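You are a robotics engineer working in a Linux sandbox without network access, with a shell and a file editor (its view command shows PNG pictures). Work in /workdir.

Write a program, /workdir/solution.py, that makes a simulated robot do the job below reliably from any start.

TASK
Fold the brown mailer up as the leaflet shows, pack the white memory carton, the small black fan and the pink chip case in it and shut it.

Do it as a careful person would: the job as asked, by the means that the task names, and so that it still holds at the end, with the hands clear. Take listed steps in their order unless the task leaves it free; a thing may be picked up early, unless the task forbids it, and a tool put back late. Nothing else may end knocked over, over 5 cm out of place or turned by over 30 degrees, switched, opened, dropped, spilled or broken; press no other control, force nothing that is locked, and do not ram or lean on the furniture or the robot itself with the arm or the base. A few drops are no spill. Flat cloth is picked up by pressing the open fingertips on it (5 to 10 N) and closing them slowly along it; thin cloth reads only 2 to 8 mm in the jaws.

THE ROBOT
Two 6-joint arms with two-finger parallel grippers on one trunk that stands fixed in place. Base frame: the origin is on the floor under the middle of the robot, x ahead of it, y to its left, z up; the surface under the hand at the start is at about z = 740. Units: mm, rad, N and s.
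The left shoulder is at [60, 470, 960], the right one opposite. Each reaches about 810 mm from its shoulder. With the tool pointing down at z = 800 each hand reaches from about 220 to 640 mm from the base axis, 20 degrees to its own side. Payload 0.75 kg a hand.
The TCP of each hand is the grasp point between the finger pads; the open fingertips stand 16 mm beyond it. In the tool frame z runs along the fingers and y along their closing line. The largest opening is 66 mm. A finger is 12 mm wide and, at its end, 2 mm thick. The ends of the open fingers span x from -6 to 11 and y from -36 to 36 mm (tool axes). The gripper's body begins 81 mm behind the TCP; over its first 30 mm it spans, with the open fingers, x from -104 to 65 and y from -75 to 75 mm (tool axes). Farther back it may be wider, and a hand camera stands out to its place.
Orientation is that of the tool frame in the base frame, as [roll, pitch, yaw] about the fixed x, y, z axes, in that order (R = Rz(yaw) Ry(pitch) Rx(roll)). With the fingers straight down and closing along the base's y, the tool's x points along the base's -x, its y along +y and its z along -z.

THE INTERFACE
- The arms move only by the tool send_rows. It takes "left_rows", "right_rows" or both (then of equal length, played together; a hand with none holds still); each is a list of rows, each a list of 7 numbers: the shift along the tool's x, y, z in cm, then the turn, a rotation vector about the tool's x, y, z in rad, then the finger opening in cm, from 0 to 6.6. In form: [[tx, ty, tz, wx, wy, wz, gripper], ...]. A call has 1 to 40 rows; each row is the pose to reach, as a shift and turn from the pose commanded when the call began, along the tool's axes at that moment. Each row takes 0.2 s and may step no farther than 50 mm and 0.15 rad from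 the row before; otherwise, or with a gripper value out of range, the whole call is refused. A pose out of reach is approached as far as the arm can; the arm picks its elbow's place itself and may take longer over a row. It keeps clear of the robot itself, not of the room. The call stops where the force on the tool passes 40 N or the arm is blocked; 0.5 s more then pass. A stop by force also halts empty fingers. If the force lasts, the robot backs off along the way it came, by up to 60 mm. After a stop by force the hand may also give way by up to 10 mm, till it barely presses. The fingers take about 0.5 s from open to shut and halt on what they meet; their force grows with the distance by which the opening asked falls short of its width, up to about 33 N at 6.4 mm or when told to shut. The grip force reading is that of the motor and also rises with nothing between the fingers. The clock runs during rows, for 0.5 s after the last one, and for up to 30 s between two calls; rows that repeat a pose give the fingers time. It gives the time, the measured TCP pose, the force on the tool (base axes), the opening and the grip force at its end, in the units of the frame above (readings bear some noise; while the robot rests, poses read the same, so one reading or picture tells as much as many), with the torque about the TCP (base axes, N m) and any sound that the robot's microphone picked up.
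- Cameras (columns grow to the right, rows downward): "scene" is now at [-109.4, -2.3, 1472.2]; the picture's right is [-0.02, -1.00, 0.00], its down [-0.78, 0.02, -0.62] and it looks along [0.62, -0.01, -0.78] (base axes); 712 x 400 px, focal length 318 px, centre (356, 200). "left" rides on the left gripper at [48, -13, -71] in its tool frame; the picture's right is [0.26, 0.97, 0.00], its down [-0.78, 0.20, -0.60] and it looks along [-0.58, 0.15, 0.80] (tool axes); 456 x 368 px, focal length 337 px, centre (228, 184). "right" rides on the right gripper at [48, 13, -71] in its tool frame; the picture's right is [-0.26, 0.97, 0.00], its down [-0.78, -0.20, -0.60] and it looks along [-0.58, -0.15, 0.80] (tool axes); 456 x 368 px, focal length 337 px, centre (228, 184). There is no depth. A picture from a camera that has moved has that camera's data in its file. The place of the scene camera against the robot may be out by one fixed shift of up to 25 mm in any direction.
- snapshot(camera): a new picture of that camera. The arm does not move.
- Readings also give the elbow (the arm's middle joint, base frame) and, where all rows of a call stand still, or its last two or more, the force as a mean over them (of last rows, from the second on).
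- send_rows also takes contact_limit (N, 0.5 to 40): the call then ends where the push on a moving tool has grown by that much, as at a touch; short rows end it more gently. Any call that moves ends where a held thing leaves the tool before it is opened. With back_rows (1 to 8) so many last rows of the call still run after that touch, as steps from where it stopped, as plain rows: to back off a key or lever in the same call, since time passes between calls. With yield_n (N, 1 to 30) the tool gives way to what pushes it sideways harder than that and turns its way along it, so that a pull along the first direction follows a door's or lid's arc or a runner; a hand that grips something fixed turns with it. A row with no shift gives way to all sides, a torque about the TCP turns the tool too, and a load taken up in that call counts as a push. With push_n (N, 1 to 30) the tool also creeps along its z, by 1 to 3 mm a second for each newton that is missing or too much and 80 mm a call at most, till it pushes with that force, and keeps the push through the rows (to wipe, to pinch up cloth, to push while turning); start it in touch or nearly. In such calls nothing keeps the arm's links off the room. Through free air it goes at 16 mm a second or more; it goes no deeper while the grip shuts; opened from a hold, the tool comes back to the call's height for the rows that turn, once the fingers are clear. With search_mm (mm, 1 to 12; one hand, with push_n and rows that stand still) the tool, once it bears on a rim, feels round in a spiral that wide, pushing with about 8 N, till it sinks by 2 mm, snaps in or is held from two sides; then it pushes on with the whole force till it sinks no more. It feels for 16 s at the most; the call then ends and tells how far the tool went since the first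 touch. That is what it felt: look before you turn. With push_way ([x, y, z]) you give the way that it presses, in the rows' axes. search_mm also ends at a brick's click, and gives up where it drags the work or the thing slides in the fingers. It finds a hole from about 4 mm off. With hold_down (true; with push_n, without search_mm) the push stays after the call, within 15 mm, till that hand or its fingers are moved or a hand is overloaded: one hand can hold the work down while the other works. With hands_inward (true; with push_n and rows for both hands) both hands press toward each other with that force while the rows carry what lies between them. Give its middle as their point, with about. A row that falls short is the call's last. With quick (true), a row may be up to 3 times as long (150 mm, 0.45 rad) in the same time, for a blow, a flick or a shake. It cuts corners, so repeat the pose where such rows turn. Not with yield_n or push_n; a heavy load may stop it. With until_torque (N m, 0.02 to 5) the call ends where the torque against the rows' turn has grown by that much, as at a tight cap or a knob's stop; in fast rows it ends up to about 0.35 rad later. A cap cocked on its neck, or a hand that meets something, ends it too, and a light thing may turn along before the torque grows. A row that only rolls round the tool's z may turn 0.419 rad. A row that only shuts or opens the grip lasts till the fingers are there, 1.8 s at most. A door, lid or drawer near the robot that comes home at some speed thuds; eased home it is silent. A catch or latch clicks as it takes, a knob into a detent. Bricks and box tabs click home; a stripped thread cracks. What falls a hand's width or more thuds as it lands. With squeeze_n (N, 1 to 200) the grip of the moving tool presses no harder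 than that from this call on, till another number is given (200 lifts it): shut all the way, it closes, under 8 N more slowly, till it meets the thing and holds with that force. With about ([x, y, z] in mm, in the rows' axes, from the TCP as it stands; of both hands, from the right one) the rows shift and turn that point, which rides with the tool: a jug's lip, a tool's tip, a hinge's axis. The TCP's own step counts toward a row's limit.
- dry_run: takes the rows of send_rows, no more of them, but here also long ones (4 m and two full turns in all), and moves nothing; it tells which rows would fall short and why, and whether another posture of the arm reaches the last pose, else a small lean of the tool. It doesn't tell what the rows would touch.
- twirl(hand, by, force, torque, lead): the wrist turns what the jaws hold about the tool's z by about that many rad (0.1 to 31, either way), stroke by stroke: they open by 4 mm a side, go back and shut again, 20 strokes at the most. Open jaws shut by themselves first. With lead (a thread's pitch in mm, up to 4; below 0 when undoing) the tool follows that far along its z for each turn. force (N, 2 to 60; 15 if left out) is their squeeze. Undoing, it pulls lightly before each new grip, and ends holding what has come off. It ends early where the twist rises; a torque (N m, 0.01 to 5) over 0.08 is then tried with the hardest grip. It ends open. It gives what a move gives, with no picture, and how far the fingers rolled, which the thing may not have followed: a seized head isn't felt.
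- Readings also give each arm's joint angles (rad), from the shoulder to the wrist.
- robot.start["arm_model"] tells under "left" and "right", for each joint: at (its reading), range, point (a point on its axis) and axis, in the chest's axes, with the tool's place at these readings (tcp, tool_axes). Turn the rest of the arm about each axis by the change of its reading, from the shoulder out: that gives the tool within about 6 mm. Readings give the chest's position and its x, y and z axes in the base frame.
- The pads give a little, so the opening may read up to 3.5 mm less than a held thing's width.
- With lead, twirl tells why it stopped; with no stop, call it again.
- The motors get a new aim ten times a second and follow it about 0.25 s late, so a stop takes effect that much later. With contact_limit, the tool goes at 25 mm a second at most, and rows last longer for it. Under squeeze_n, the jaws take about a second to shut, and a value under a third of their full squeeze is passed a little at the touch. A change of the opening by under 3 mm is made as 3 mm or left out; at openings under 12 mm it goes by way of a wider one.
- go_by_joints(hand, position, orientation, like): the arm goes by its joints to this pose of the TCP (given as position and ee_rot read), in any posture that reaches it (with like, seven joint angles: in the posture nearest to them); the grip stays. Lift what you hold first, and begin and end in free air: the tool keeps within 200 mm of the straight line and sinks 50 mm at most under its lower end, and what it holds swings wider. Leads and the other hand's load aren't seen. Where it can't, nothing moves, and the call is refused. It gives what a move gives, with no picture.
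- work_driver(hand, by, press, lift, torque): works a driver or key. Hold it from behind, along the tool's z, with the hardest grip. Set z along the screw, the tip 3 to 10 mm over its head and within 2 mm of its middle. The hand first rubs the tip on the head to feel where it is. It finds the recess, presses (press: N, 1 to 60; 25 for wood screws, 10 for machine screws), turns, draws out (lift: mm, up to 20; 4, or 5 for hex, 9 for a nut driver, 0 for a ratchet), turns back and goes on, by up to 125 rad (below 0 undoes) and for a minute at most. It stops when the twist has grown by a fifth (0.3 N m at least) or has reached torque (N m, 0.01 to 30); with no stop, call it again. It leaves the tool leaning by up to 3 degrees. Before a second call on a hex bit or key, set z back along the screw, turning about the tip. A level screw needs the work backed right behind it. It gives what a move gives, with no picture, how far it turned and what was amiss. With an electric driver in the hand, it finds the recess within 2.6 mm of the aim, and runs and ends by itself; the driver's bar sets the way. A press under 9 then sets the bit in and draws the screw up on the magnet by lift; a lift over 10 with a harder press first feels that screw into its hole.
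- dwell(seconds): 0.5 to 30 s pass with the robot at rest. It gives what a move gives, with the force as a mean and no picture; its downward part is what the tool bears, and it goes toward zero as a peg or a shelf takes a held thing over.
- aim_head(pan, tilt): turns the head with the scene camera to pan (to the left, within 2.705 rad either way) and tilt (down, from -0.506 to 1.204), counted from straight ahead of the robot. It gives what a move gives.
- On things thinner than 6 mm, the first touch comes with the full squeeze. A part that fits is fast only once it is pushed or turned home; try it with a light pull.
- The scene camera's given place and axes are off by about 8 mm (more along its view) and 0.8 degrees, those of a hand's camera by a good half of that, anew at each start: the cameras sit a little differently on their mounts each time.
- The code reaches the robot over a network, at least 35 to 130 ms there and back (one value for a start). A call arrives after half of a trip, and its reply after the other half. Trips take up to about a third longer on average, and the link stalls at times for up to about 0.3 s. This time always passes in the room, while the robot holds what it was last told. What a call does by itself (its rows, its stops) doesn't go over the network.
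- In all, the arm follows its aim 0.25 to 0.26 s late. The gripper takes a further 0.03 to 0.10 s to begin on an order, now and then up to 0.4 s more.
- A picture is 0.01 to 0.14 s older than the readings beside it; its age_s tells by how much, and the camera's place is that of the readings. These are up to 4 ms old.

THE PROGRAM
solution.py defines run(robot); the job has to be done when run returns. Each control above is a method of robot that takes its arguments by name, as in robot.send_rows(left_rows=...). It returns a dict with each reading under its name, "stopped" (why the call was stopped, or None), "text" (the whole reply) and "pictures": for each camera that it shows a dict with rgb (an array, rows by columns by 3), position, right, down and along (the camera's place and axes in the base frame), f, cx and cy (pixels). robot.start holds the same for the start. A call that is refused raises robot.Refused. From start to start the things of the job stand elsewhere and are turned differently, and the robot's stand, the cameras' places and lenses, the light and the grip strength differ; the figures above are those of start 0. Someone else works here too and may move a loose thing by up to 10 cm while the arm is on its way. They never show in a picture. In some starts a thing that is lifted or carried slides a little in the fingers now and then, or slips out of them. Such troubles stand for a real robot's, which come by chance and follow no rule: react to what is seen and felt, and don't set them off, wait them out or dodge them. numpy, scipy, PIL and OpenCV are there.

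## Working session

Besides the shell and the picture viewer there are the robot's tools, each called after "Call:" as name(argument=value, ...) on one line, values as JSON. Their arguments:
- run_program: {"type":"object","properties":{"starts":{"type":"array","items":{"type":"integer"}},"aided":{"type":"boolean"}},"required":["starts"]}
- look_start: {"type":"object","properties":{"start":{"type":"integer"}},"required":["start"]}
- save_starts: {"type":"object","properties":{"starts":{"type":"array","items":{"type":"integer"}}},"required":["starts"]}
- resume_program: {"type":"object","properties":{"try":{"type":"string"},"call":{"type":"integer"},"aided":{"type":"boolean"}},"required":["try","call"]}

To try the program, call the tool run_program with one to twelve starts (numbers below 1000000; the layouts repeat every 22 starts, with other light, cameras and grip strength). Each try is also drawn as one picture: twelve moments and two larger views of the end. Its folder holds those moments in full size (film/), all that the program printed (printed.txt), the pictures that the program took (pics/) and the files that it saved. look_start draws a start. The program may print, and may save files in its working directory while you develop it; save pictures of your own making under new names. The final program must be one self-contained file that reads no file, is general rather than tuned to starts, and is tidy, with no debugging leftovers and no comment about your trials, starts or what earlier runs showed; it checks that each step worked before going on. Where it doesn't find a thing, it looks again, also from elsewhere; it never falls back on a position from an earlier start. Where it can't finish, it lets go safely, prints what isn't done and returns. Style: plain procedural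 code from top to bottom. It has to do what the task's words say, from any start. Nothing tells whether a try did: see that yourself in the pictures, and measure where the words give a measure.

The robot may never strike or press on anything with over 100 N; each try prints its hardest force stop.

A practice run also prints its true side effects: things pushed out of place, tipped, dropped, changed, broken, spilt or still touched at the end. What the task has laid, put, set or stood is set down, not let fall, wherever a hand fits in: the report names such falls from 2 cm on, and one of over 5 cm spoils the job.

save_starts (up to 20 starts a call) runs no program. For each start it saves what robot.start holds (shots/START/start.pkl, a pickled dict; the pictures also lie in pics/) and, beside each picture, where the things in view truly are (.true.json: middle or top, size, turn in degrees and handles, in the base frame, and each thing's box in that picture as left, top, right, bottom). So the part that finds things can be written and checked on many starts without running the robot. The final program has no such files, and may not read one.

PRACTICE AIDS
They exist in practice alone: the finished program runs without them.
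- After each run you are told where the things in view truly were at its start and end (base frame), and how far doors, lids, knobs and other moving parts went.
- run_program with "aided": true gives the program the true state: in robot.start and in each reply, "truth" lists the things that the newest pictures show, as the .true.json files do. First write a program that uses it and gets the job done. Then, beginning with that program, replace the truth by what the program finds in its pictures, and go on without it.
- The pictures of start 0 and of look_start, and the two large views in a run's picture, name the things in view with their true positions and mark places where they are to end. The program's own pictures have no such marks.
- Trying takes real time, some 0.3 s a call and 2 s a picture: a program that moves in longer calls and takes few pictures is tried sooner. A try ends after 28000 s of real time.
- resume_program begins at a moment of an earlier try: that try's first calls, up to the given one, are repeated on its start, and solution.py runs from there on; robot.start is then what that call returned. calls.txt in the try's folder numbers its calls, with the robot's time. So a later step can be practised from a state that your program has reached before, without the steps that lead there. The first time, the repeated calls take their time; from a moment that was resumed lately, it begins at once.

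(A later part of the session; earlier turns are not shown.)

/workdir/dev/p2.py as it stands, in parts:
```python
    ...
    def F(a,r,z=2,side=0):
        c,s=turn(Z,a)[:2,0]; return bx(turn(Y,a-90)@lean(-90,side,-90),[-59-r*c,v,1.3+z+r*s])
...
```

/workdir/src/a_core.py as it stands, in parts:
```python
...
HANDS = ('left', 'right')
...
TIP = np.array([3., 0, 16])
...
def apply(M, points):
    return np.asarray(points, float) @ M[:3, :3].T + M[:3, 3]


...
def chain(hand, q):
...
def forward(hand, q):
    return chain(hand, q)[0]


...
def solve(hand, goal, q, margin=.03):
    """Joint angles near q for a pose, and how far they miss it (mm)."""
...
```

```bash
cd /workdir && ./o 057 | tail -24; ./o 055 | tail -24; ls runs/059_start6/film runs/059_start6/pics
```

```text
/workdir/runs/057_start6
131 down l [-63.4  48.2  48.2] g 2.2 30.8 F [-1.  1.  4.] {riwa: 65, rowa: 89, rwato: 97, rfe: 89, fwa: 86, bwa: 86, l: -11} [-1.  1.  2.] 2 1
132 shut r [ -0.4 -92.3  34. ] g 14.8 30.9 F [-0. -0. -4.] {riwa: 91, rowa: 89, rwato: 78, rfe: 89, fwa: 86, bwa: 86, l: -11} [ 1. -0.  3.] 0 1
134 shut r [  1.2 -94.   35.1] g 8.1 31.1 F [-1.  1. -6.] {riwa: 111, rowa: 90, rwato: 69, rfe: 90, fwa: 85, bwa: 86, l: -11} [ 2. -0.  3.] 1 1
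135 light r [  1.1 -94.1  35.2] g 8.9 8.0 F [ 4. 10. -4.] {riwa: 111, rowa: 90, rwato: 69, rfe: 90, fwa: 85, bwa: 86, l: -11} [ 2. -0.  3.] 1 1
136 26 r [  0.9 -94.1  30.5] g 9.2 6.5 F [-1.  0. 10.] {riwa: 100, rowa: 90, rwato: 80, rfe: 90, fwa: 85, bwa: 86, l: -11} [2. 1. 1.] 0 0 heard: click, click
137 20 r [  0.9 -94.   24.5] g 9.2 7.4 F [-5. -4. 12.] {riwa: 99, rowa: 90, rwato: 81, rfe: 90, fwa: 86, bwa: 87, l: -11} [2. 1. 1.] 0 0
138 12 r [  1.7 -94.   16.8] g 9.2 6.9 F [-0.  0. 11.] {rowa: 90, riwa: 98, rfe: 90, rwato: 82, fwa: 86, bwa: 88, l: -11} [2. 1. 1.] 0 0
139 MARK pressed
140 open r [ -0.9 -98.2   5. ] g 40.3 0.2 F [1. 2. 2.] {rowa: 90, riwa: 97, rfe: 90, rwato: 82, fwa: 86, bwa: 88, l: -11} [2. 1. 2.] 0 0
141 up r [  0.9 -96.3  89.8] g 40.3 0.0 F [-0. -1. -4.] {rwato: 82, fwa: 86, riwa: 97, rowa: 90, rfe: 90, l: -11, bwa: 88} [2. 1. 2.] 0 0
109 tilted l [-54.5  55.3  84.2] g 2.2 31.1 F [ 0. -1. -5.] {fwa: 73, bwa: 87, rbe: 79, lbe: -30, rfe: 83} [ 2. -6. 35.] -1 14
111 under r [  22.9 -211.6   15.6] g 65.9 0.0 F [-3. -7.  4.] {fwa: 73, rbe: 79, rfe: 83, bwa: 87, rlwi: -24} [ 2. -6. 36.] -2 15
112 flat l [-58.3  48.6  52.7] g 2.2 31.3 F [1. 2. 4.] {riwa: 5, rwato: 6, fwa: 84, rowa: 12, rbe: 79, rfe: 83, rlwi: -24, bwa: 88} [-2. -5.  5.] -2 3
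113 97 r [ 28.1 -91.9  99.7] g 65.9 0.1 F [ -4. -16.   2.] {riwa: 10, fwa: 84, rwato: 13, rlwi: -24, l: -10, rbe: 90, rowa: 90, rfe: 90, bwa: 84} [-2. -4.  4.] -1 2
115 off r [  24.6 -281.6  139.9] g 65.9 0.1 F [ 3.  8. -3.] {fwa: 84, bwa: 84, lbe: -32, rfe: 83, l: -11} [-2. -3.  3.] -1 2
115 MARK raised
116 carried l [-52.5  47.4  54.4] g 2.2 30.8 F [ 6. -4. -3.] {fwa: 82, bwa: 84, rlwi: -24, lbe: -37, rowa: 46, rfe: 83} [ 8. -3.  5.] -1 4
116 MARK carried
121 at r [  -1.1 -216.    88.7] g 65.9 0.0 F [-6. -7.  0.] {fwa: 82, bwa: 85, rowa: 46, lbe: -38, rfe: 83} [-1. -0.  6.] 0 4
121 MARK at
122 (80, 104) r [  0.3 -82.5 105. ] g 65.9 0.0 F [ -7. -13.   2.] {riwa: 11, rwato: 16, fwa: 85, rowa: 90, rfe: 90, rbe: 90, rlwi: -24, bwa: 83, l: -11} [2. 6. 7.] 3 3
123 (62, 92) r [  0.2 -65.3  93.3] g 65.9 0.0 F [ -8. -14.   1.] {riwa: 17, rwato: 39, fwa: 85, rowa: 90, rfe: 90, rbe: 90, rlwi: -24, l: -11, bwa: 83} [2. 6. 7.] 3 3
124 (54, 76) r [  0.3 -56.1  76.9] g 65.9 0.0 F [ -7. -14.   2.] {rwato: 64, riwa: 17, rowa: 90, rfe: 90, fwa: 85, rbe: 90, rlwi: -24, bwa: 83, l: -11} [2. 6. 7.] 3 3
125 (52, 56) r [  1.4 -52.7  59.8] g 65.9 0.0 F [-1. -1.  6.] {rwato: 85, riwa: 20, rowa: 90, rfe: 90, rbe: 90, fwa: 85, rlwi: -24, bwa: 84, l: -11} [2. 6. 7.] 3 3
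125 MARK over
127 (54, 50, 54) r [  1.  -54.5  53.7] g 53.6 0.0 F [ -7. -13.   4.] {rwato: 93, riwa: 20, rowa: 90, rfe: 90, rbe: 94, fwa: 85, rlwi: -24, bwa: 85, l: -11} [1. 5. 7.] 2 3
128 (58, 36, 46) r [ -0.1 -58.5  38.7] g 45.9 0.0 F [-3. -5.  5.] {riwa: 40, rwato: 96, rowa: 88, rfe: 90, rbe: 90, fwa: 85, bwa: 85, rlwi: -24, l: -11} [1. 5. 7.] 2 3
129 (68, 28, 34) r [  0.1 -66.1  32.7] g 34.0 0.3 F [ 6. 12.  0.] {riwa: 52, rowa: 89, rwato: 96, rfe: 90, rbe: 89, fwa: 85, bwa: 86, rlwi: -24, l: -11, lbe: -38} [-0.  4.  7.] 2 3
130 (80, 26, 22) r [ -0.6 -76.5  30.7] g 21.8 5.2 F [ 7. 16. -3.] {riwa: 65, rowa: 89, rwato: 97, rfe: 89, rbe: 89, fwa: 86, bwa: 86, rlwi: -24, l: -11, lbe: -38} [-1.  4.  7.] 1 3
130 MARK down
132 shut r [  2.9 -92.4  35.2] g 8.9 30.4 F [5. 8. 2.] {riwa: 110, rowa: 90, rwato: 69, rfe: 90, rbe: 90, fwa: 83, bwa: 86, rlwi: -24, l: -11} [-0.  2.  6.] 2 4
132 MARK shut
134 open r [  2.3 -93.7  34.1] g 40.3 0.9 F [ 4.  9. -2.] {rowa: 88, riwa: 92, rwato: 66, rfe: 89, rbe: 89, fwa: 83, bwa: 86, rlwi: -24, l: -11} [-0.  2.  7.] 2 4
135 up r [ -0.2 -97.   95.2] g 40.3 0.1 F [-1.  0. -4.] {riwa: 57, rwato: 54, fwa: 82, rfe: 83, rowa: 51, rbe: 84, rlwi: -24, l: -11, bwa: 86} [-2. -0.  7.] 1 5
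runs/059_start6/film:
00_284s.png
01_300s.png
02_300s.png
03_321s.png
04_343s.png
05_365s.png
06_365s.png
07_385s.png
08_407s.png
09_415s.png
10_415s.png
11_415s.png

runs/059_start6/pics:
253_scene.json
253_scene.png
```

View /workdir/runs/059_start6/film.png

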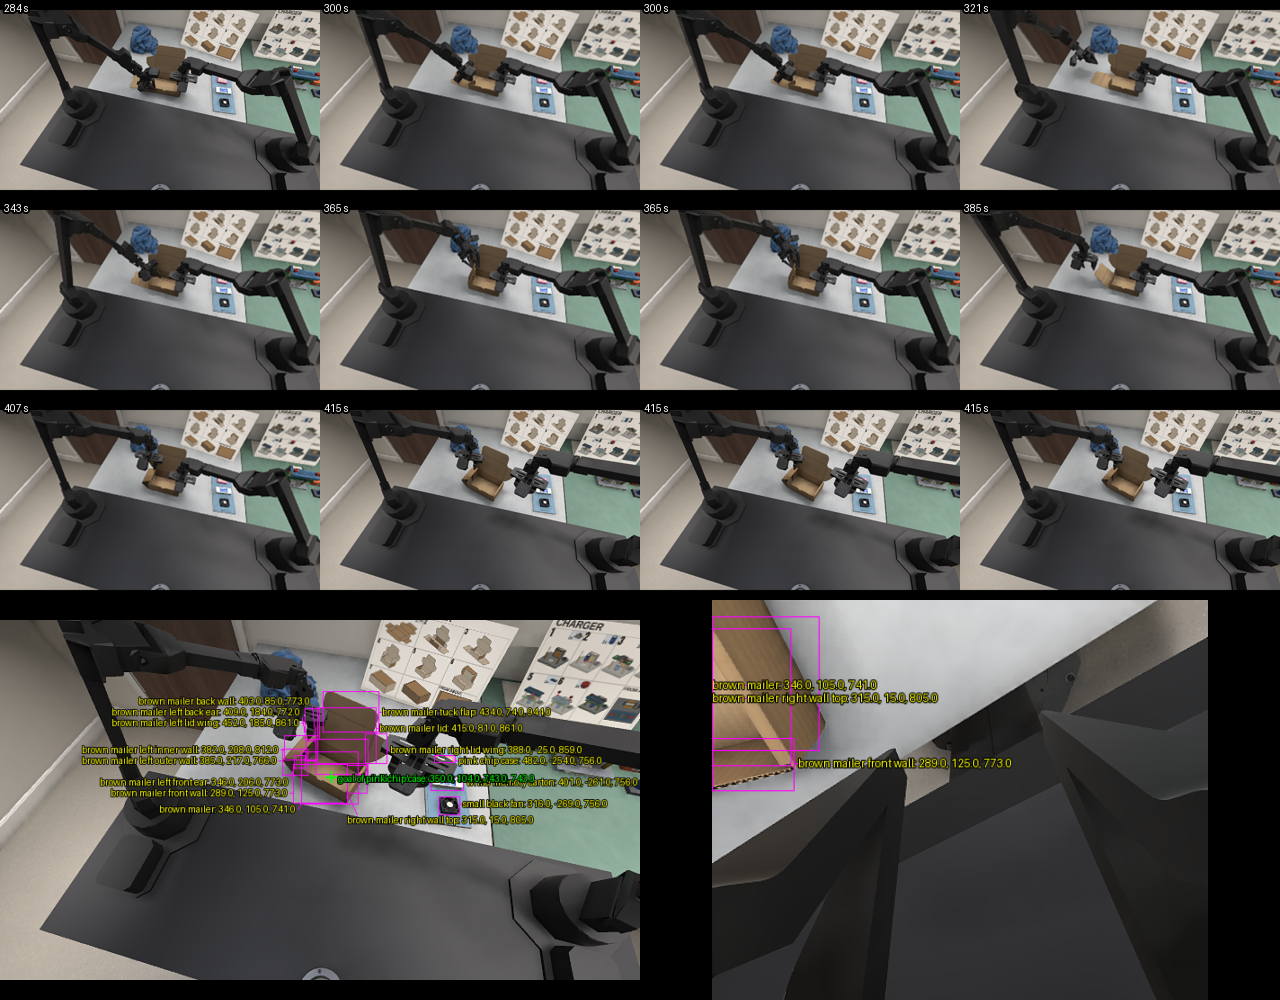

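```bash
cd /workdir && cat > dev/fitlead.py <<'EOF'
exec(open('/workdir/dev/geo.py').read())
import glob
rows={h:[] for h in HANDS}; seen=set()
for f in sorted(glob.glob('/workdir/runs/*/states.pkl')):
    S=pickle.load(open(f,'rb'))
    for k,v in S.items():
        if isinstance(k,str): continue
        A,N=pickle.loads(v)
        for h in HANDS:
            a=A[h]; key=(h,tuple(np.round(a['q'],4)))
            if key in seen or 'way' not in a: continue
            seen.add(key)
            qc,m=solve(h,a['command'],a['q'],-.1)
            if m>.5 or np.allclose(qc,a['q'],atol=1e-5): continue
            rows[h].append((a['q'],a['q']-qc,a['way'],a['width'],a['grip'],int(f.split('/')[-2][:3]),k))
def feats(h,q):
    M,P,AX=chain(h,q); pts=[P[2],P[4],M[:3,3]-M[:3,2]*110]
    return np.array([[np.cross(p-P[j],-Z)@AX[j] for p in pts] for j in range(6)])/1000
if __name__=='__main__':
  for h in HANDS+('both',):
    R=[(hh,r) for hh in HANDS if h in (hh,'both') for r in rows[hh] if not (r[4]<3 and 1<r[3]<20) and apply(forward(hh,r[0]),TIP)[2]>752]
    print(h,len(R)); F=np.array([feats(hh,r[0]) for hh,r in R]); E=np.degrees([r[1] for _,r in R]); W=np.array([r[2] for _,r in R])
    for j in range(6):
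        g={0:[],1:[0,1,2],2:[1,2],3:[2],4:[2],5:[]}[j]
        G=F[:,j,g]; G1=F[:,j,g[-1:]]
        Xm=np.c_[np.ones(len(R)),G,W[:,j],W[:,j:j+1]*np.abs(G1)]
        r=least_squares(lambda p:Xm@p-E[:,j],np.zeros(Xm.shape[1]),loss='soft_l1',f_scale=.1)
        res=Xm@r.x-E[:,j]; print(' j',j+1,np.round(r.x,2).tolist(),'mad %.2f p80 %.2f raw %.2f'%(np.median(abs(res)),np.percentile(abs(res),80),np.median(abs(E[:,j]))))
EOF
python3 dev/fitlead.py
```

```text
Traceback (most recent call last):
  File "/workdir/dev/fitlead.py", line 8, in <module>
    A,N=pickle.loads(v)
        ~~~~~~~~~~~~^^^
TypeError: a bytes-like object is required, not 'dict'
```

```bash
cd /workdir && sed -i 's/if isinstance(k,str): continue/if isinstance(k,str) or not isinstance(v,bytes): continue/' dev/fitlead.py && python3 dev/fitlead.py
```

```text
left 393
 j 1 [-0.13, -0.08] mad 0.16 p80 0.44 raw 0.20
 j 2 [-0.36, -1.39, 4.25, -2.01, -0.93, -0.14] mad 0.67 p80 2.02 raw 1.39
 j 3 [0.51, 5.55, -8.34, -0.03, -0.39] mad 0.38 p80 0.74 raw 0.41
 j 4 [0.53, -28.13, -0.1, 0.04] mad 0.33 p80 0.78 raw 0.52
 j 5 [0.08, 2.85, -0.07, -1.5] mad 0.25 p80 0.50 raw 0.26
 j 6 [-0.24, -0.08] mad 0.32 p80 0.89 raw 0.45
right 217
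 j 1 [0.02, -0.04] mad 0.08 p80 0.24 raw 0.06
 j 2 [2.07, 3.7, -10.59, 5.14, 0.34, -1.98] mad 0.27 p80 0.98 raw 1.17
 j 3 [0.81, 6.0, -7.4, -1.57, 4.87] mad 0.17 p80 0.58 raw 0.18
 j 4 [-1.32, -68.38, -0.21, -2.55] mad 0.88 p80 1.55 raw 1.55
 j 5 [-0.21, 5.83, -0.16, 1.55] mad 0.16 p80 0.33 raw 0.17
 j 6 [0.8, 0.16] mad 0.62 p80 1.22 raw 1.02
both 610
 j 1 [-0.07, -0.06] mad 0.16 p80 0.39 raw 0.16
 j 2 [-0.34, 0.53, -1.59, 2.87, -1.2, 0.72] mad 0.56 p80 1.63 raw 1.27
 j 3 [-0.3, -4.76, 5.5, -0.22, 0.22] mad 0.31 p80 0.74 raw 0.36
 j 4 [0.32, -16.99, 0.04, -11.38] mad 0.49 p80 1.67 raw 0.65
 j 5 [0.02, 0.89, -0.09, -0.27] mad 0.22 p80 0.46 raw 0.23
 j 6 [-0.06, -0.06] mad 0.51 p80 1.21 raw 0.55
```

```bash
cd /workdir && cat > tmp/t.py <<'EOF'
exec(open('/workdir/dev/geo.py').read())
np.set_printoptions(precision=2)
def show(run,h,ks):
    S=pickle.load(open(f'/workdir/runs/{run}_start6/states.pkl','rb'))
    for k in ks:
        if k not in S: continue
        a=pickle.loads(S[k])[0][h]; qc,m=solve(h,a['command'],a['q'],-.1)
        print(k,'q',a['q'][[0,1,2,4]],'q-cmd',np.degrees(a['q']-qc),'way',a['way'].round(0).astype(int),'bias',np.degrees(a['bias'])[:3],'err',np.degrees(a['q']+a['offset']-a['aim'])[:3],(apply(forward(h,a['q']+a['offset']),TIP)-apply(forward(h,a['aim']),TIP)).round(0))
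show('058','left',range(143,190)); show('055','right',range(117,131))
EOF
python3 tmp/t.py | cut -c1-200
```

```text
143 q [0.53 0.24 2.45 0.44] q-cmd [ 0.39 -2.18 -0.19  1.47 -0.24  0.57] way [-1  1  1 -1  1 -1] bias [-0.26  0.76  0.2 ] err [ 0.53 -1.51 -0.39] [ 8. -7. 10.]
144 q [0.53 0.26 2.45 0.45] q-cmd [ 0.62 -2.1  -0.77  2.56 -0.41 -0.24] way [-1  1  1 -1  1  1] bias [-0.37  0.86  0.28] err [ 0.22 -0.67 -0.17] [ 4. -4.  5.]
145 q [0.53 0.26 2.45 0.45] q-cmd [ 0.73 -2.13 -0.75  2.12 -0.44  0.06] way [-1  1  1 -1  1 -1] bias [-0.48  0.86  0.32] err [ 0.22 -0.6  -0.07] [ 2. -3.  4.]
146 q [0.53 0.26 2.45 0.46] q-cmd [ 0.6  -1.98 -0.78  1.99 -0.38  0.33] way [-1  1  1 -1  1 -1] bias [-0.47  0.86  0.35] err [-0.02 -0.45 -0.06] [ 3. -2.  3.]
147 q [0.52 0.26 2.46 0.46] q-cmd [ 0.55 -1.99 -0.78  2.01 -0.3   0.33] way [ 1  1 -1  1 -1  1] bias [-0.47  0.86  0.35] err [-5.23 -8.07 17.27] [-50.  63.  -1.]
148 q [0.6  0.39 2.15 0.49] q-cmd [-0.42 -2.   -0.3   0.61  0.03  0.45] way [ 1  0  1  1 -1  1] bias [-0.47  0.86  0.35] err [-3.26 -0.35 -0.72] [17. 13.  5.]
149 q [0.65 0.39 2.16 0.47] q-cmd [-0.36 -0.5  -1.15  0.21 -0.19  1.25] way [ 1  0  1  1 -1  1] bias [-0.47  0.86  0.35] err [-0.69 -0.35 -0.4 ] [8. 2. 4.]
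150 q [0.65 0.39 2.16 0.46] q-cmd [-0.14 -0.67 -0.92  0.29 -0.42  1.23] way [-1 -1 -1 -1  1  1] bias [-0.47  0.86  0.35] err [16.58  5.03  0.57] [-42. -86. -31.]
151 q [0.35 0.29 2.16 0.68] q-cmd [-0.09 -0.26  0.51  2.14 -0.21 -0.3 ] way [-1  1 -1  1  1  1] bias [0. 0. 0.] err [ 19.73 -13.01  11.58] [-57. -56.  -1.]
152 q [0.04 0.47 2.   1.02] q-cmd [-0.08 -2.08  0.97  2.36 -0.17 -1.28] way [-1  1 -1  1  1  1] bias [0. 0. 0.] err [ 2.1  -2.88  2.01] [ -2. -12.  11.]
153 q [0.   0.49 1.97 1.07] q-cmd [ 0.07 -1.96  0.98  2.4  -0.1  -1.15] way [ 1  1 -1  1 -1  1] bias [0. 0. 0.] err [-12.6  -16.4   17.87] [-47.  93.  64.]
154 q [0.22 0.75 1.66 0.96] q-cmd [-0.23 -2.    0.35  1.54  0.33 -0.23] way [ 1  1 -1 -1 -1  1] bias [ 0.04  0.74 -0.07] err [-0.09 -1.48  0.15] [ 7. -3. 15.]
155 q [0.22 0.77 1.66 0.96] q-cmd [-0.26 -2.07  0.37  2.11  0.12 -0.33] way [ 1  1 -1 -1  1  1] bias [ 0.08  0.86 -0.12] err [-0.07 -0.82  0.09] [ 5. -1.  8.]
156 q [0.22 0.77 1.66 0.96] q-cmd [-0.21 -2.11  0.47  2.29 -0.46 -0.37] way [ 1  1 -1 -1  1  1] bias [ 0.07  0.86 -0.19] err [ 0.02 -0.74  0.15] [ 5. -2.  7.]
157 q [0.23 0.77 1.66 0.97] q-cmd [-0.17 -1.91  0.43  2.02 -0.13 -0.41] way [ 1  1 -1 -1 -1  1] bias [ 0.06  0.86 -0.21] err [ 0.02 -0.54  0.04] [ 2. -2.  6.]
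158 q [0.23 0.77 1.66 0.97] q-cmd [-0.1  -1.81  0.22  1.97  0.38 -0.38] way [ 1 -1  1  1 -1 -1] bias [ 0.06  0.86 -0.21] err [ -2.15  10.86 -23.59] [ 90. -13.   1.]
159 q [0.26 0.57 2.07 0.83] q-cmd [-0.11  0.07 -0.44  1.86  0.32 -0.04] way [ 1  1 -1  1 -1 -1] bias [ 0.06  0.86 -0.21] err [-14.06   3.09  -3.47] [15. 53.  7.]
160 q [0.51 0.51 2.12 0.52] q-cmd [-0.11 -2.07 -0.05  1.16 -0.08  0.31] way [ 1  1 -1 -1 -1  1] bias [ 0.06  0.86 -0.21] err [-1.3  -1.72  1.97] [-5.  8.  7.]
161 q [0.54 0.53 2.07 0.49] q-cmd [-0.19 -2.   -0.23  0.83 -0.04  0.58] way [ 1  1 -1 -1 -1  1] bias [ 0.06  0.86 -0.21] err [ 0.01 -0.56 -0.64] [ 6. -3.  7.]
162 q [0.54 0.53 2.07 0.49] q-cmd [-0.09 -1.85 -0.5   0.98 -0.12  0.51] way [-1 -1 -1 -1  1  1] bias [ 0.06  0.86 -0.21] err [26.78  1.93 -3.38] [  15. -136.  -21.]
163 q [0.07 0.48 2.14 0.97] q-cmd [ 0.2  -0.04  0.95  2.88  0.07 -1.37] way [-1 -1 -1 -1  1  1] bias [ 0.06  0.86 -0.21] err [ 0.12 -0.68  0.54] [ 1. -4.  6.]
164 q [0.07 0.48 2.14 0.97] q-cmd [ 0.2  -0.04  0.95  2.88  0.07 -1.37] way [-1 -1 -1 -1  1 -1] bias [0. 0. 0.] err [ 2.85  3.5  13.93] [  2. -55. -45.]
165 q [0.01 0.4  1.91 1.26] q-cmd [-0.33  0.04  1.06  2.29 -0.38 -0.34] way [-1 -1 -1 -1  1 -1] bias [0. 0. 0.] err [-0.47 -1.36  0.86] [ 2. -3.  9.]
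166 q [0.01 0.4  1.91 1.26] q-cmd [-0.38  0.    0.99  2.31 -0.34 -0.4 ] way [ 1  1 -1  1 -1  1] bias [0. 0. 0.] err [ -8.42 -10.48   0.34] [ 7. 52. 74.]
167 q [0.16 0.55 1.91 1.08] q-cmd [-0.29 -2.11  0.65  1.89  0.28 -0.42] way [ 1  1 -1 -1 -1  1] bias [ 0.07  0.77 -0.22] err [-0.15 -1.53  0.45] [ 5. -5. 11.]
168 q [0.16 0.57 1.91 1.07] q-cmd [-0.19 -2.24  0.84  2.48 -0.08 -0.53] way [ 1  1 -1 -1  1  1] bias [ 0.06  0.86 -0.43] err [ 0.03 -0.9   0.42] [ 3. -4.  6.]
169 q [0.16 0.57 1.91 1.08] q-cmd [-0.02 -2.13  0.87  2.33 -0.34 -0.47] way [ 0  1 -1 -1  1  1] bias [-0.01  0.86 -0.55] err [ 0.15 -0.7   0.24] [ 2. -4.  6.]
170 q [0.16 0.57 1.9  1.08] q-cmd [ 0.11 -1.94  0.57  2.23 -0.1  -0.41] way [-1  1  1 -1 -1  1] bias [-0.03  0.86 -0.46] err [ 0.03 -0.5  -0.18] [ 4. -4.  6.]
171 q [0.16 0.57 1.9  1.07] q-cmd [ 0.12 -1.98  0.1   2.2   0.01 -0.27] way [-1  1  1 -1 -1  1] bias [-0.03  0.86 -0.46] err [-0.01 -0.54 -0.1 ] [ 5. -3.  5.]
172 q [0.16 0.57 1.9  1.07] q-cmd [ 0.1  -1.98  0.23  2.24 -0.07 -0.37] way [ 1  1 -1  1 -1  1] bias [-0.03  0.86 -0.46] err [-16.67   6.94   8.42] [ 13. 119. -81.]
173 q [0.44 0.44 1.74 1.12] q-cmd [-0.64 -2.02 -0.04  0.64  0.15  0.71] way [ 1  1 -1  1 -1  1] bias [-0.03  0.86 -0.46] err [-0.53 -0.55 -0.7 ] [8. 1. 7.]
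174 q [0.44 0.44 1.74 1.12] q-cmd [-0.6  -2.   -0.15  0.73  0.13  0.69] way [-1 -1 -1 -1  1  1] bias [-0.03  0.86 -0.46] err [26.2   7.77 -5.58] [  -5. -192.  -32.]
175 q [-0.03  0.3   1.85  1.42] q-cmd [-0.65  0.05  1.16  1.93 -0.28 -0.58] way [ 1 -1  1 -1 -1 -1] bias [0. 0. 0.] err [-20.71   9.66 -12.31] [ 8. -2. 43.]
176 q [0.33 0.11 2.07 0.96] q-cmd [-0.44 -0.33 -0.17  1.43  0.02  1.  ] way [ 1  1  1 -1 -1  1] bias [0. 0. 0.] err [-2.72 -5.82 -1.01] [ 3. 13. 39.]
177 q [0.37 0.18 2.09 0.86] q-cmd [-0.35 -2.24 -0.17  1.51 -0.09  0.17] way [ 1  1 -1 -1  1 -1] bias [ 0.11  0.78 -0.12] err [-0.21 -1.55  0.23] [ 2. -3.  9.]
178 q [0.38 0.2  2.08 0.86] q-cmd [-0.13 -2.19  0.34  1.14 -0.32  0.89] way [ 0  1 -1 -1  1 -1] bias [ 0.05  0.86 -0.14] err [ 0.12 -0.73  0.04] [ 1. -2.  4.]
179 q [0.37 0.2  2.08 0.86] q-cmd [ 0.01 -2.11  0.33  1.32 -0.32  0.95] way [-1  1 -1 -1  1 -1] bias [ 0.02  0.86 -0.14] err [ 0.06 -0.56 -0.01] [ 1. -2.  3.]
180 q [0.37 0.2  2.08 0.86] q-cmd [ 0.11 -2.08  0.27  1.38 -0.32  1.1 ] way [-1  1 -1 -1  1 -1] bias [-0.01  0.86 -0.11] err [ 0.05 -0.54 -0.05] [ 1. -2.  3.]
181 q [0.37 0.2  2.08 0.86] q-cmd [ 0.12 -2.08  0.12  1.38 -0.31  1.18] way [ 1  1 -1 -1  1  1] bias [-0.01  0.86 -0.11] err [-18.75  -7.49  14.75] [ 13. 133. -13.]
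182 q [0.69 0.32 1.81 1.01] q-cmd [-0.49 -1.91 -0.33  0.38 -0.08  0.97] way [ 1  1 -1 -1 -1  1] bias [-0.01  0.86 -0.11] err [-2.41 -3.28  1.33] [ 8. 19. 18.]
183 q [0.73 0.38 1.77 0.99] q-cmd [-0.5  -1.61 -0.8   0.19  0.5   1.22] way [ 1  1 -1 -1 -1  1] bias [-0.01  0.86 -0.11] err [-1.25 -2.58 -0.65] [ 9.  8. 22.]
184 q [0.74 0.42 1.77 0.96] q-cmd [-0.61 -1.74 -0.61  0.18  0.57  0.95] way [ 1  1  1 -1 -1  1] bias [-0.01  0.86 -0.11] err [-0.7  -2.72 -1.37] [ 8.  3. 26.]
185 q [0.75 0.46 1.77 0.91] q-cmd [-0.66 -1.88 -1.31  0.2   0.72  0.92] way [ 1  1 -1 -1 -1  1] bias [-0.01  0.86 -0.11] err [-0.96 -1.47 -0.56] [ 9.  5. 13.]
186 q [0.76 0.48 1.76 0.9 ] q-cmd [-0.53 -1.75 -0.72  0.13  0.89  1.12] way [ 1  1  1 -1 -1  1] bias [-0.01  0.86 -0.11] err [-0.4  -2.   -1.37] [ 8.  1. 20.]
187 q [0.76 0.51 1.77 0.86] q-cmd [-0.49 -1.87 -1.31 -0.04  0.67  1.17] way [-1  1  1 -1 -1 -1] bias [-0.01  0.86 -0.11] err [ 0.07 -1.09 -1.81] [ 8. -4. 15.]
188 q [0.75 0.52 1.78 0.84] q-cmd [-0.14 -1.82 -1.31  0.12  0.67  1.67] way [-1 -1  1 -1 -1 -1] bias [-0.01  0.86 -0.11] err [ 0.36 -0.13 -2.  ] [ 8. -7.  9.]
189 q [0.74 0.52 1.8  0.83] q-cmd [-0.3   0.53 -1.59  0.27  1.    0.91] way [-1 -1  1 -1  1 -1] bias [-0.01  0.86 -0.11] err [-0.12  0.8  -1.7 ] [ 8. -3.  1.]
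117 q [0.82 0.33 1.76 1.05] q-cmd [ 0.01 -1.53  1.26  0.28 -0.16  0.91] way [ 1  1 -1 -1  1 -1] bias [0. 0. 0.] err [ 0.15 -0.89  1.06] [-4. -3.  2.]
118 q [0.82 0.33 1.76 1.05] q-cmd [ 0.07 -1.56  1.28  0.17 -0.23  0.97] way [ 1  1 -1 -1 -1  1] bias [0. 0. 0.] err [-1.14 -5.84  2.05] [ -5. -18.  34.]
119 q [0.85 0.41 1.75 0.98] q-cmd [-0.08 -1.43  1.35  0.23 -0.05  0.43] way [ 1  1 -1 -1  1 -1] bias [-0.03  0.4  -0.58] err [ 0.06 -0.8   1.15] [-3. -3.  1.]
120 q [0.85 0.42 1.74 0.99] q-cmd [ 0.07 -1.56  1.4   0.16 -0.33  0.84] way [ 0  1 -1 -1  1 -1] bias [-0.08  0.67 -0.86] err [ 0.11 -0.53  0.62] [-2. -2.  1.]
121 q [0.85 0.42 1.73 0.99] q-cmd [ 0.18 -1.56  1.34  0.04 -0.26  0.7 ] way [ 1  1 -1 -1  1  1] bias [-0.08  0.67 -0.86] err [ -9.41 -18.97  37.12] [  -3. -136.  -15.]
122 q [1.01 0.75 1.1  1.3 ] q-cmd [-0.22 -1.61  1.63  0.07 -0.36  0.11] way [ 1  1 -1 -1  1  1] bias [-0.08  0.67 -0.86] err [-1.13 -4.95  6.7 ] [ -0. -20.  13.]
123 q [1.02 0.82 0.99 1.33] q-cmd [-0.23 -1.73  1.85  0.02 -0.32 -0.03] way [ 1  1 -1 -1 -1  1] bias [-0.08  0.67 -0.86] err [-0.59 -3.42  3.11] [  0. -11.  17.]
124 q [1.03 0.87 0.95 1.32] q-cmd [-0.16 -1.7   1.92  0.03 -0.22  0.22] way [ 1  1  1 -1 -1  1] bias [-0.08  0.67 -0.86] err [-0.21 -2.46  0.62] [ 0. -4. 21.]
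125 q [1.03 0.91 0.95 1.28] q-cmd [-0.18 -1.82  1.05  0.03 -0.21  0.28] way [ 1  1  1 -1 -1  1] bias [-0.08  0.67 -0.86] err [-0.12 -0.67  0.59] [ 1. -1.  4.]
126 q [1.03 0.91 0.95 1.28] q-cmd [-0.18 -1.82  1.05  0.03 -0.21  0.28] way [ 1  1 -1 -1  0  1] bias [-0.08  0.67 -0.86] err [-0.33 -2.08  2.14] [ 1. -5. 10.]
127 q [1.04 0.93 0.93 1.28] q-cmd [-0.09 -1.81  1.67 -0.11 -0.5   0.3 ] way [ 1  1  1 -1 -1  1] bias [-0.08  0.67 -0.86] err [-0.03 -1.83  0.11] [ 1. -0. 18.]
128 q [1.04 0.95 0.94 1.25] q-cmd [-0.03 -1.83  1.32 -0.01 -0.4   0.24] way [-1 -1  1 -1 -1 -1] bias [-0.08  0.67 -0.86] err [ 0.23 -0.5  -1.14] [-0.  4. 11.]
129 q [1.04 0.95 0.96 1.23] q-cmd [0.29 0.58 0.28 0.01 0.27 0.61] way [-1 -1  1 -1 -1 -1] bias [-0.08  0.67 -0.86] err [ 0.42  0.73 -2.78] [0. 8. 7.]
130 q [1.03 0.93 1.   1.19] q-cmd [ 0.46  0.92  0.47  0.07 -0.2   0.56] way [-1 -1  1 -1 -1 -1] bias [-0.08  0.67 -0.86] err [ 0.23 -0.47  0.02] [-0.  3.  5.]
```

```bash
cd /workdir && cat > dev/fitlead.py <<'EOF'
exec(open('/workdir/dev/geo.py').read())
import glob
rows={h:[] for h in HANDS}; seen=set()
for f in sorted(glob.glob('/workdir/runs/*/states.pkl')):
    S=pickle.load(open(f,'rb'))
    for k,v in S.items():
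        if isinstance(k,str) or not isinstance(v,bytes) or k-1 not in S: continue
        A,N=pickle.loads(v); P=pickle.loads(S[k-1])[0]
        for h in HANDS:
            a=A[h]; key=(h,tuple(np.round(a['q'],4)))
            if key in seen or 'way' not in a or np.allclose(a['command'],P[h]['command']): continue
            seen.add(key)
            qc,m=solve(h,a['command'],a['q'],-.1)
            if m>.5 or np.allclose(qc,a['q'],atol=1e-5): continue
            rows[h].append((a['q'],a['q']-qc,P[h]['way'],a['width'],P[h]['grip'],int(f.split('/')[-2][:3]),k,a['q']-P[h]['q']))
def feats(h,q):
    M,P,AX=chain(h,q); pts=[P[2],P[4],M[:3,3]-M[:3,2]*110]
    return np.array([[np.cross(p-P[j],-Z)@AX[j] for p in pts] for j in range(6)])/1000
if __name__=='__main__':
  for h in HANDS+('both',):
    R=[(hh,r) for hh in HANDS if h in (hh,'both') for r in rows[hh] if not (r[4]<3 and 1<r[3]<20) and apply(forward(hh,r[0]),TIP)[2]>752]
    print(h,len(R)); F=np.array([feats(hh,r[0]) for hh,r in R]); E=np.degrees([r[1] for _,r in R]); W=np.array([r[2] for _,r in R])
    for j in range(6):
        g={0:[],1:[0,2],2:[2],3:[2],4:[2],5:[]}[j]
        G=F[:,j,g]; G1=F[:,j,g[-1:]]
        Xm=np.c_[np.ones(len(R)),G,W[:,j],W[:,j:j+1]*np.abs(G1)]
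        r=least_squares(lambda p:Xm@p-E[:,j],np.zeros(Xm.shape[1]),loss='soft_l1',f_scale=.1)
        res=Xm@r.x-E[:,j]; print(' j',j+1,np.round(r.x,2).tolist(),'mad %.2f p80 %.2f raw %.2f'%(np.median(abs(res)),np.percentile(abs(res),80),np.median(abs(E[:,j]))), 'range',np.round([G1.min(),G1.max()],2).tolist() if g else '')
  im=np.full((600,1200,3),255,np.uint8)
  for hi,h in enumerate(HANDS):
    R=[r for r in rows[h] if not (r[4]<3 and 1<r[3]<20) and apply(forward(h,r[0]),TIP)[2]>752]
    for c,(j,x0,x1) in enumerate(((1,0,.7),(2,-.1,.5),(3,-.1,.1),(4,-.1,.1))):
        cv2.line(im,(c*300,150+hi*300),(c*300+290,150+hi*300),(0,0,0))
        for d in (-2,-1,1,2): cv2.line(im,(c*300,150+hi*300-d*45),(c*300+290,150+hi*300-d*45),(220,220,220))
        for r in R:
            x=(feats(h,r[0])[j,2]-x0)/(x1-x0); w=r[2][j]
            cv2.circle(im,(int(c*300+x*290),int(150+hi*300-np.degrees(r[1][j])*45)),2,(0,0,255) if w>.9 else (255,0,0) if w<-.9 else (0,200,0),-1)
  cv2.imwrite('/workdir/tmp/a.png',im)
EOF
python3 dev/fitlead.py
```

```text
left 312
 j 1 [-0.09, -0.2] mad 0.15 p80 0.49 raw 0.23 range 
 j 2 [-1.25, 2.98, 1.56, -1.69, 0.49] mad 0.28 p80 0.68 raw 1.47 range [0.23, 0.57]
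 j 3 [0.3, -1.59, -0.35, -0.27] mad 0.22 p80 0.50 raw 0.43 range [0.08, 0.3]
 j 4 [0.53, -29.24, -0.06, -4.88] mad 0.36 p80 0.87 raw 0.50 range [-0.04, 0.03]
 j 5 [0.09, 0.78, -0.22, -1.89] mad 0.20 p80 0.38 raw 0.29 range [-0.06, 0.02]
 j 6 [-0.26, -0.13] mad 0.28 p80 0.85 raw 0.45 range 
right 90
 j 1 [-0.02, -0.21] mad 0.14 p80 0.25 raw 0.21 range 
 j 2 [-1.74, -11.85, 9.22, -2.95, 3.55] mad 0.68 p80 1.13 raw 1.21 range [0.3, 0.59]
 j 3 [1.63, -5.43, -1.11, 2.17] mad 0.49 p80 0.87 raw 0.49 range [0.23, 0.33]
 j 4 [-0.3, -32.35, -0.77, 18.88] mad 0.40 p80 1.51 raw 0.65 range [-0.04, 0.01]
 j 5 [-0.24, 5.66, -0.14, -2.23] mad 0.22 p80 0.41 raw 0.32 range [-0.02, 0.06]
 j 6 [0.29, -0.4] mad 0.52 p80 1.18 raw 0.61 range 
both 402
 j 1 [-0.07, -0.2] mad 0.15 p80 0.38 raw 0.23 range 
 j 2 [-1.34, 1.5, 2.51, -1.79, 0.8] mad 0.35 p80 0.85 raw 1.44 range [0.23, 0.59]
 j 3 [0.16, -0.84, -0.29, -0.56] mad 0.24 p80 0.66 raw 0.44 range [0.08, 0.33]
 j 4 [0.45, -24.71, -0.0, -10.09] mad 0.39 p80 0.96 raw 0.53 range [-0.04, 0.03]
 j 5 [0.06, -0.39, -0.23, -1.13] mad 0.21 p80 0.41 raw 0.30 range [-0.06, 0.06]
 j 6 [-0.2, -0.17] mad 0.38 p80 0.96 raw 0.48 range 
```

View /workdir/tmp/a.png

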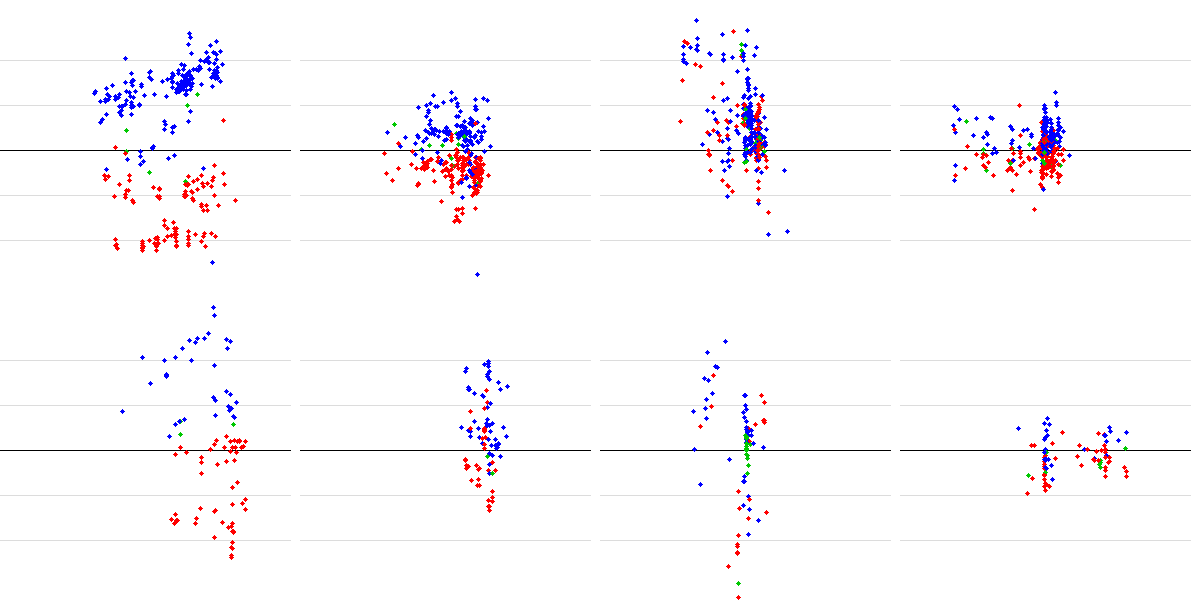

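```bash
cd /workdir && grep -H STOP runs/0[345]*/out.txt | cut -c1-260 | tail -20; cat > tmp/t.py <<'EOF'
exec(open('/workdir/dev/fitlead.py').read().split("if __name__")[0])
for h in HANDS:
    print(h)
    for run in sorted({r[5] for r in rows[h]}):
        R=[r for r in rows[h] if r[5]==run and not (r[4]<3 and 1<r[3]<20) and apply(forward(h,r[0]),TIP)[2]>752]
        p=[np.degrees(r[1][1]) for r in R if r[2][1]>.9]; m=[np.degrees(r[1][1]) for r in R if r[2][1]<-.9]
        if R: print(run,len(R),R[0][6],R[-1][6],'+%.2f'%np.median(p) if p else '','-:%.2f'%np.median(m) if m else '',end=' | ')
    print()
EOF
python3 tmp/t.py; head -c 1500 runs/059_start6/calls.txt; grep -n "short\|stop" runs/059_start6/calls.txt | cut -c1-200 | head
```

```text
runs/035_start6/out.txt:37 STOP stopped in row 4 (left hand): the force on the tool passed its limit at 46 N (the readings are from after the stop); the commanded pose is now the measured one []
runs/047_start6/out.txt:71 STOP stopped in row 5 (left hand): the force on the tool passed its limit at 40 N (the readings are from after the stop); the commanded pose is now the measured one []
runs/047_start6/out.txt:72 STOP stopped in row 4 (left hand): the force on the tool passed its limit at 40 N (the readings are from after the stop); the commanded pose is now the measured one []
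runs/049_start6/out.txt:79 STOP None ["right hand out of reach, approached as far as the arm can: row 3 (row 3: the arm would meet the robot's body; short by 13.0 mm and 0.0 rad)"]
runs/049_start6/out.txt:80 STOP None ["right hand out of reach, approached as far as the arm can: row 1 (row 1: the arm would meet the robot's body; short by 12.0 mm and 0.017 rad)"]
runs/049_start6/out.txt:81 STOP None ["right hand out of reach, approached as far as the arm can: row 1 (row 1: the arm would meet the robot's body; short by 12.0 mm and 0.017 rad)"]
runs/049_start6/out.txt:82 STOP None ["right hand out of reach, approached as far as the arm can: row 1 (row 1: the arm would meet the robot's body; short by 13.0 mm and 0.017 rad)"]
runs/049_start6/out.txt:83 STOP None ["right hand out of reach, approached as far as the arm can: row 1 (row 1: the arm would meet the robot's body; short by 12.0 mm and 0.017 rad)"]
runs/049_start6/out.txt:84 STOP None ["right hand out of reach, approached as far as the arm can: row 1 (row 1: the arm would meet the robot's body; short by 7.0 mm and 0.017 rad)"]
runs/054_start6/out.txt:68 STOP None ['left hand out of reach, approached as far as the arm can: row 9 (row 9: the arm is stretched; short by 3.0 mm and 0.0 rad)']
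runs/054_start6/out.txt:96 STOP stopped in row 5 (right hand): the force on the tool passed its limit at 40 N (the readings are from after the stop); the commanded pose is now the measured one []
left
18 4 1 18 +-0.72 -:1.45 | 19 14 23 48 +-1.00 -:1.49 | 20 21 23 62 +-1.35 -:1.56 | 21 1 15 15  -:1.22 | 23 14 22 42 +-0.62 -:1.63 | 24 23 28 54 +-1.13 -:1.47 | 25 11 31 57 +-1.29 -:0.57 | 26 23 31 63 +-1.61 -:1.40 | 27 5 1 18 +-0.35 -:1.98 | 28 4 15 18  -:1.75 | 29 4 15 18  -:1.73 | 30 4 15 18  -:1.73 | 31 3 15 17  -:1.87 | 32 8 15 22  -:1.75 | 33 9 20 29 +-8.61 -:-3.59 | 34 9 20 29 +-1.00 -:1.73 | 35 32 13 80 +-0.67 -:1.28 | 36 7 13 31 +-1.17 -:1.04 | 37 16 13 38 +-0.56 -:1.10 | 38 7 14 20 +-0.64 -:1.91 | 39 5 22 27 +-0.68 -:2.07 | 40 2 30 47 +0.03  | 43 1 40 40  -:1.52 | 44 4 48 58 +-0.88 -:1.01 | 45 5 50 67 +-1.03 -:1.10 | 46 1 64 64  -:1.60 | 47 3 66 77 +-0.77 -:0.78 | 48 4 65 68 +-1.03 -:1.42 | 52 1 69 69  -:1.55 | 53 4 72 75 +-0.75 -:1.65 | 54 4 71 75 +-0.01 -:1.51 | 58 44 140 196 +-2.00 -:-0.00 | 59 15 176 195 +-2.08 -:-0.12 | 
right
18 1 1 1  -:0.86 | 25 1 28 28  -:2.25 | 40 1 39 39  -:1.66 | 41 1 34 34  -:1.67 | 42 1 34 34  -:1.65 | 43 1 34 34  -:1.48 | 44 1 41 41 +-0.29  | 46 3 32 58  -:1.99 | 49 14 78 103 +0.18 -:2.49 | 50 9 104 118 +0.04 -:2.25 | 51 17 119 141 +-0.07 -:1.05 | 54 7 83 98 +-1.43 -:0.64 | 55 25 99 135 +-1.56 -:0.92 | 56 5 132 139 +-2.36 -:0.88 | 57 1 141 141  -:1.23 | 59 2 199 200  -:0.92 | 
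1 4.8 s send_rows
2 10.0 s send_rows
3 10.7 s send_rows
4 11.5 s send_rows
5 12.2 s send_rows
6 13.0 s send_rows
7 14.3 s send_rows
8 16.9 s send_rows
9 17.7 s send_rows
10 18.4 s send_rows
11 19.2 s send_rows
12 20.3 s send_rows
13 26.3 s send_rows
14 28.1 s send_rows
15 29.4 s send_rows
16 31.4 s send_rows
17 32.7 s send_rows
18 34.1 s send_rows
19 35.5 s send_rows
20 37.0 s send_rows
21 39.0 s send_rows
22 40.5 s send_rows
23 41.9 s send_rows
24 43.3 s send_rows
25 45.1 s send_rows
26 45.2 s snapshot
27 47.5 s send_rows
28 48.7 s send_rows
29 49.9 s send_rows
30 50.8 s send_rows
31 52.0 s send_rows
32 54.1 s send_rows
33 56.1 s send_rows
34 59.2 s send_rows
35 59.9 s send_rows
36 60.7 s send_rows
37 61.4 s send_rows
38 62.2 s send_rows
39 64.5 s send_rows
40 66.5 s send_rows
41 68.5 s send_rows
42 70.0 s send_rows
43 71.8 s send_rows
44 71.8 s snapshot
45 77.4 s dwell
46 78.5 s send_rows
47 80.1 s send_rows
48 84.3 s send_rows
49 84.3 s snapshot
50 86.5 s send_rows
51 87.2 s send_rows
52 88.0 s send_rows
53 88.8 s send_rows
54 89.5 s send_rows
55 91.7 s send_rows
56 95.6 s send_rows
57 96.8 s send_rows
58 99.8 s send_rows
59 102.3 s send_rows
60 103.5 s send_rows
61 104.6 s send_rows
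62 110.2 s dwell
63 115.7 s dwell
64 126.3 s dwell
65 136.8 s dwell
66 140.0 s send_rows
67 141.7 s send_rows
68 144.1 s send_rows
69 145.7 s send_rows
70 147.0 s send_rows
71 150.4 s send_rows
72 150.4 s snapshot
73 157.0 s send_rows
74 158.7 s send_rows
75 159.5 s send_rows
76 160.7 s send_r
```

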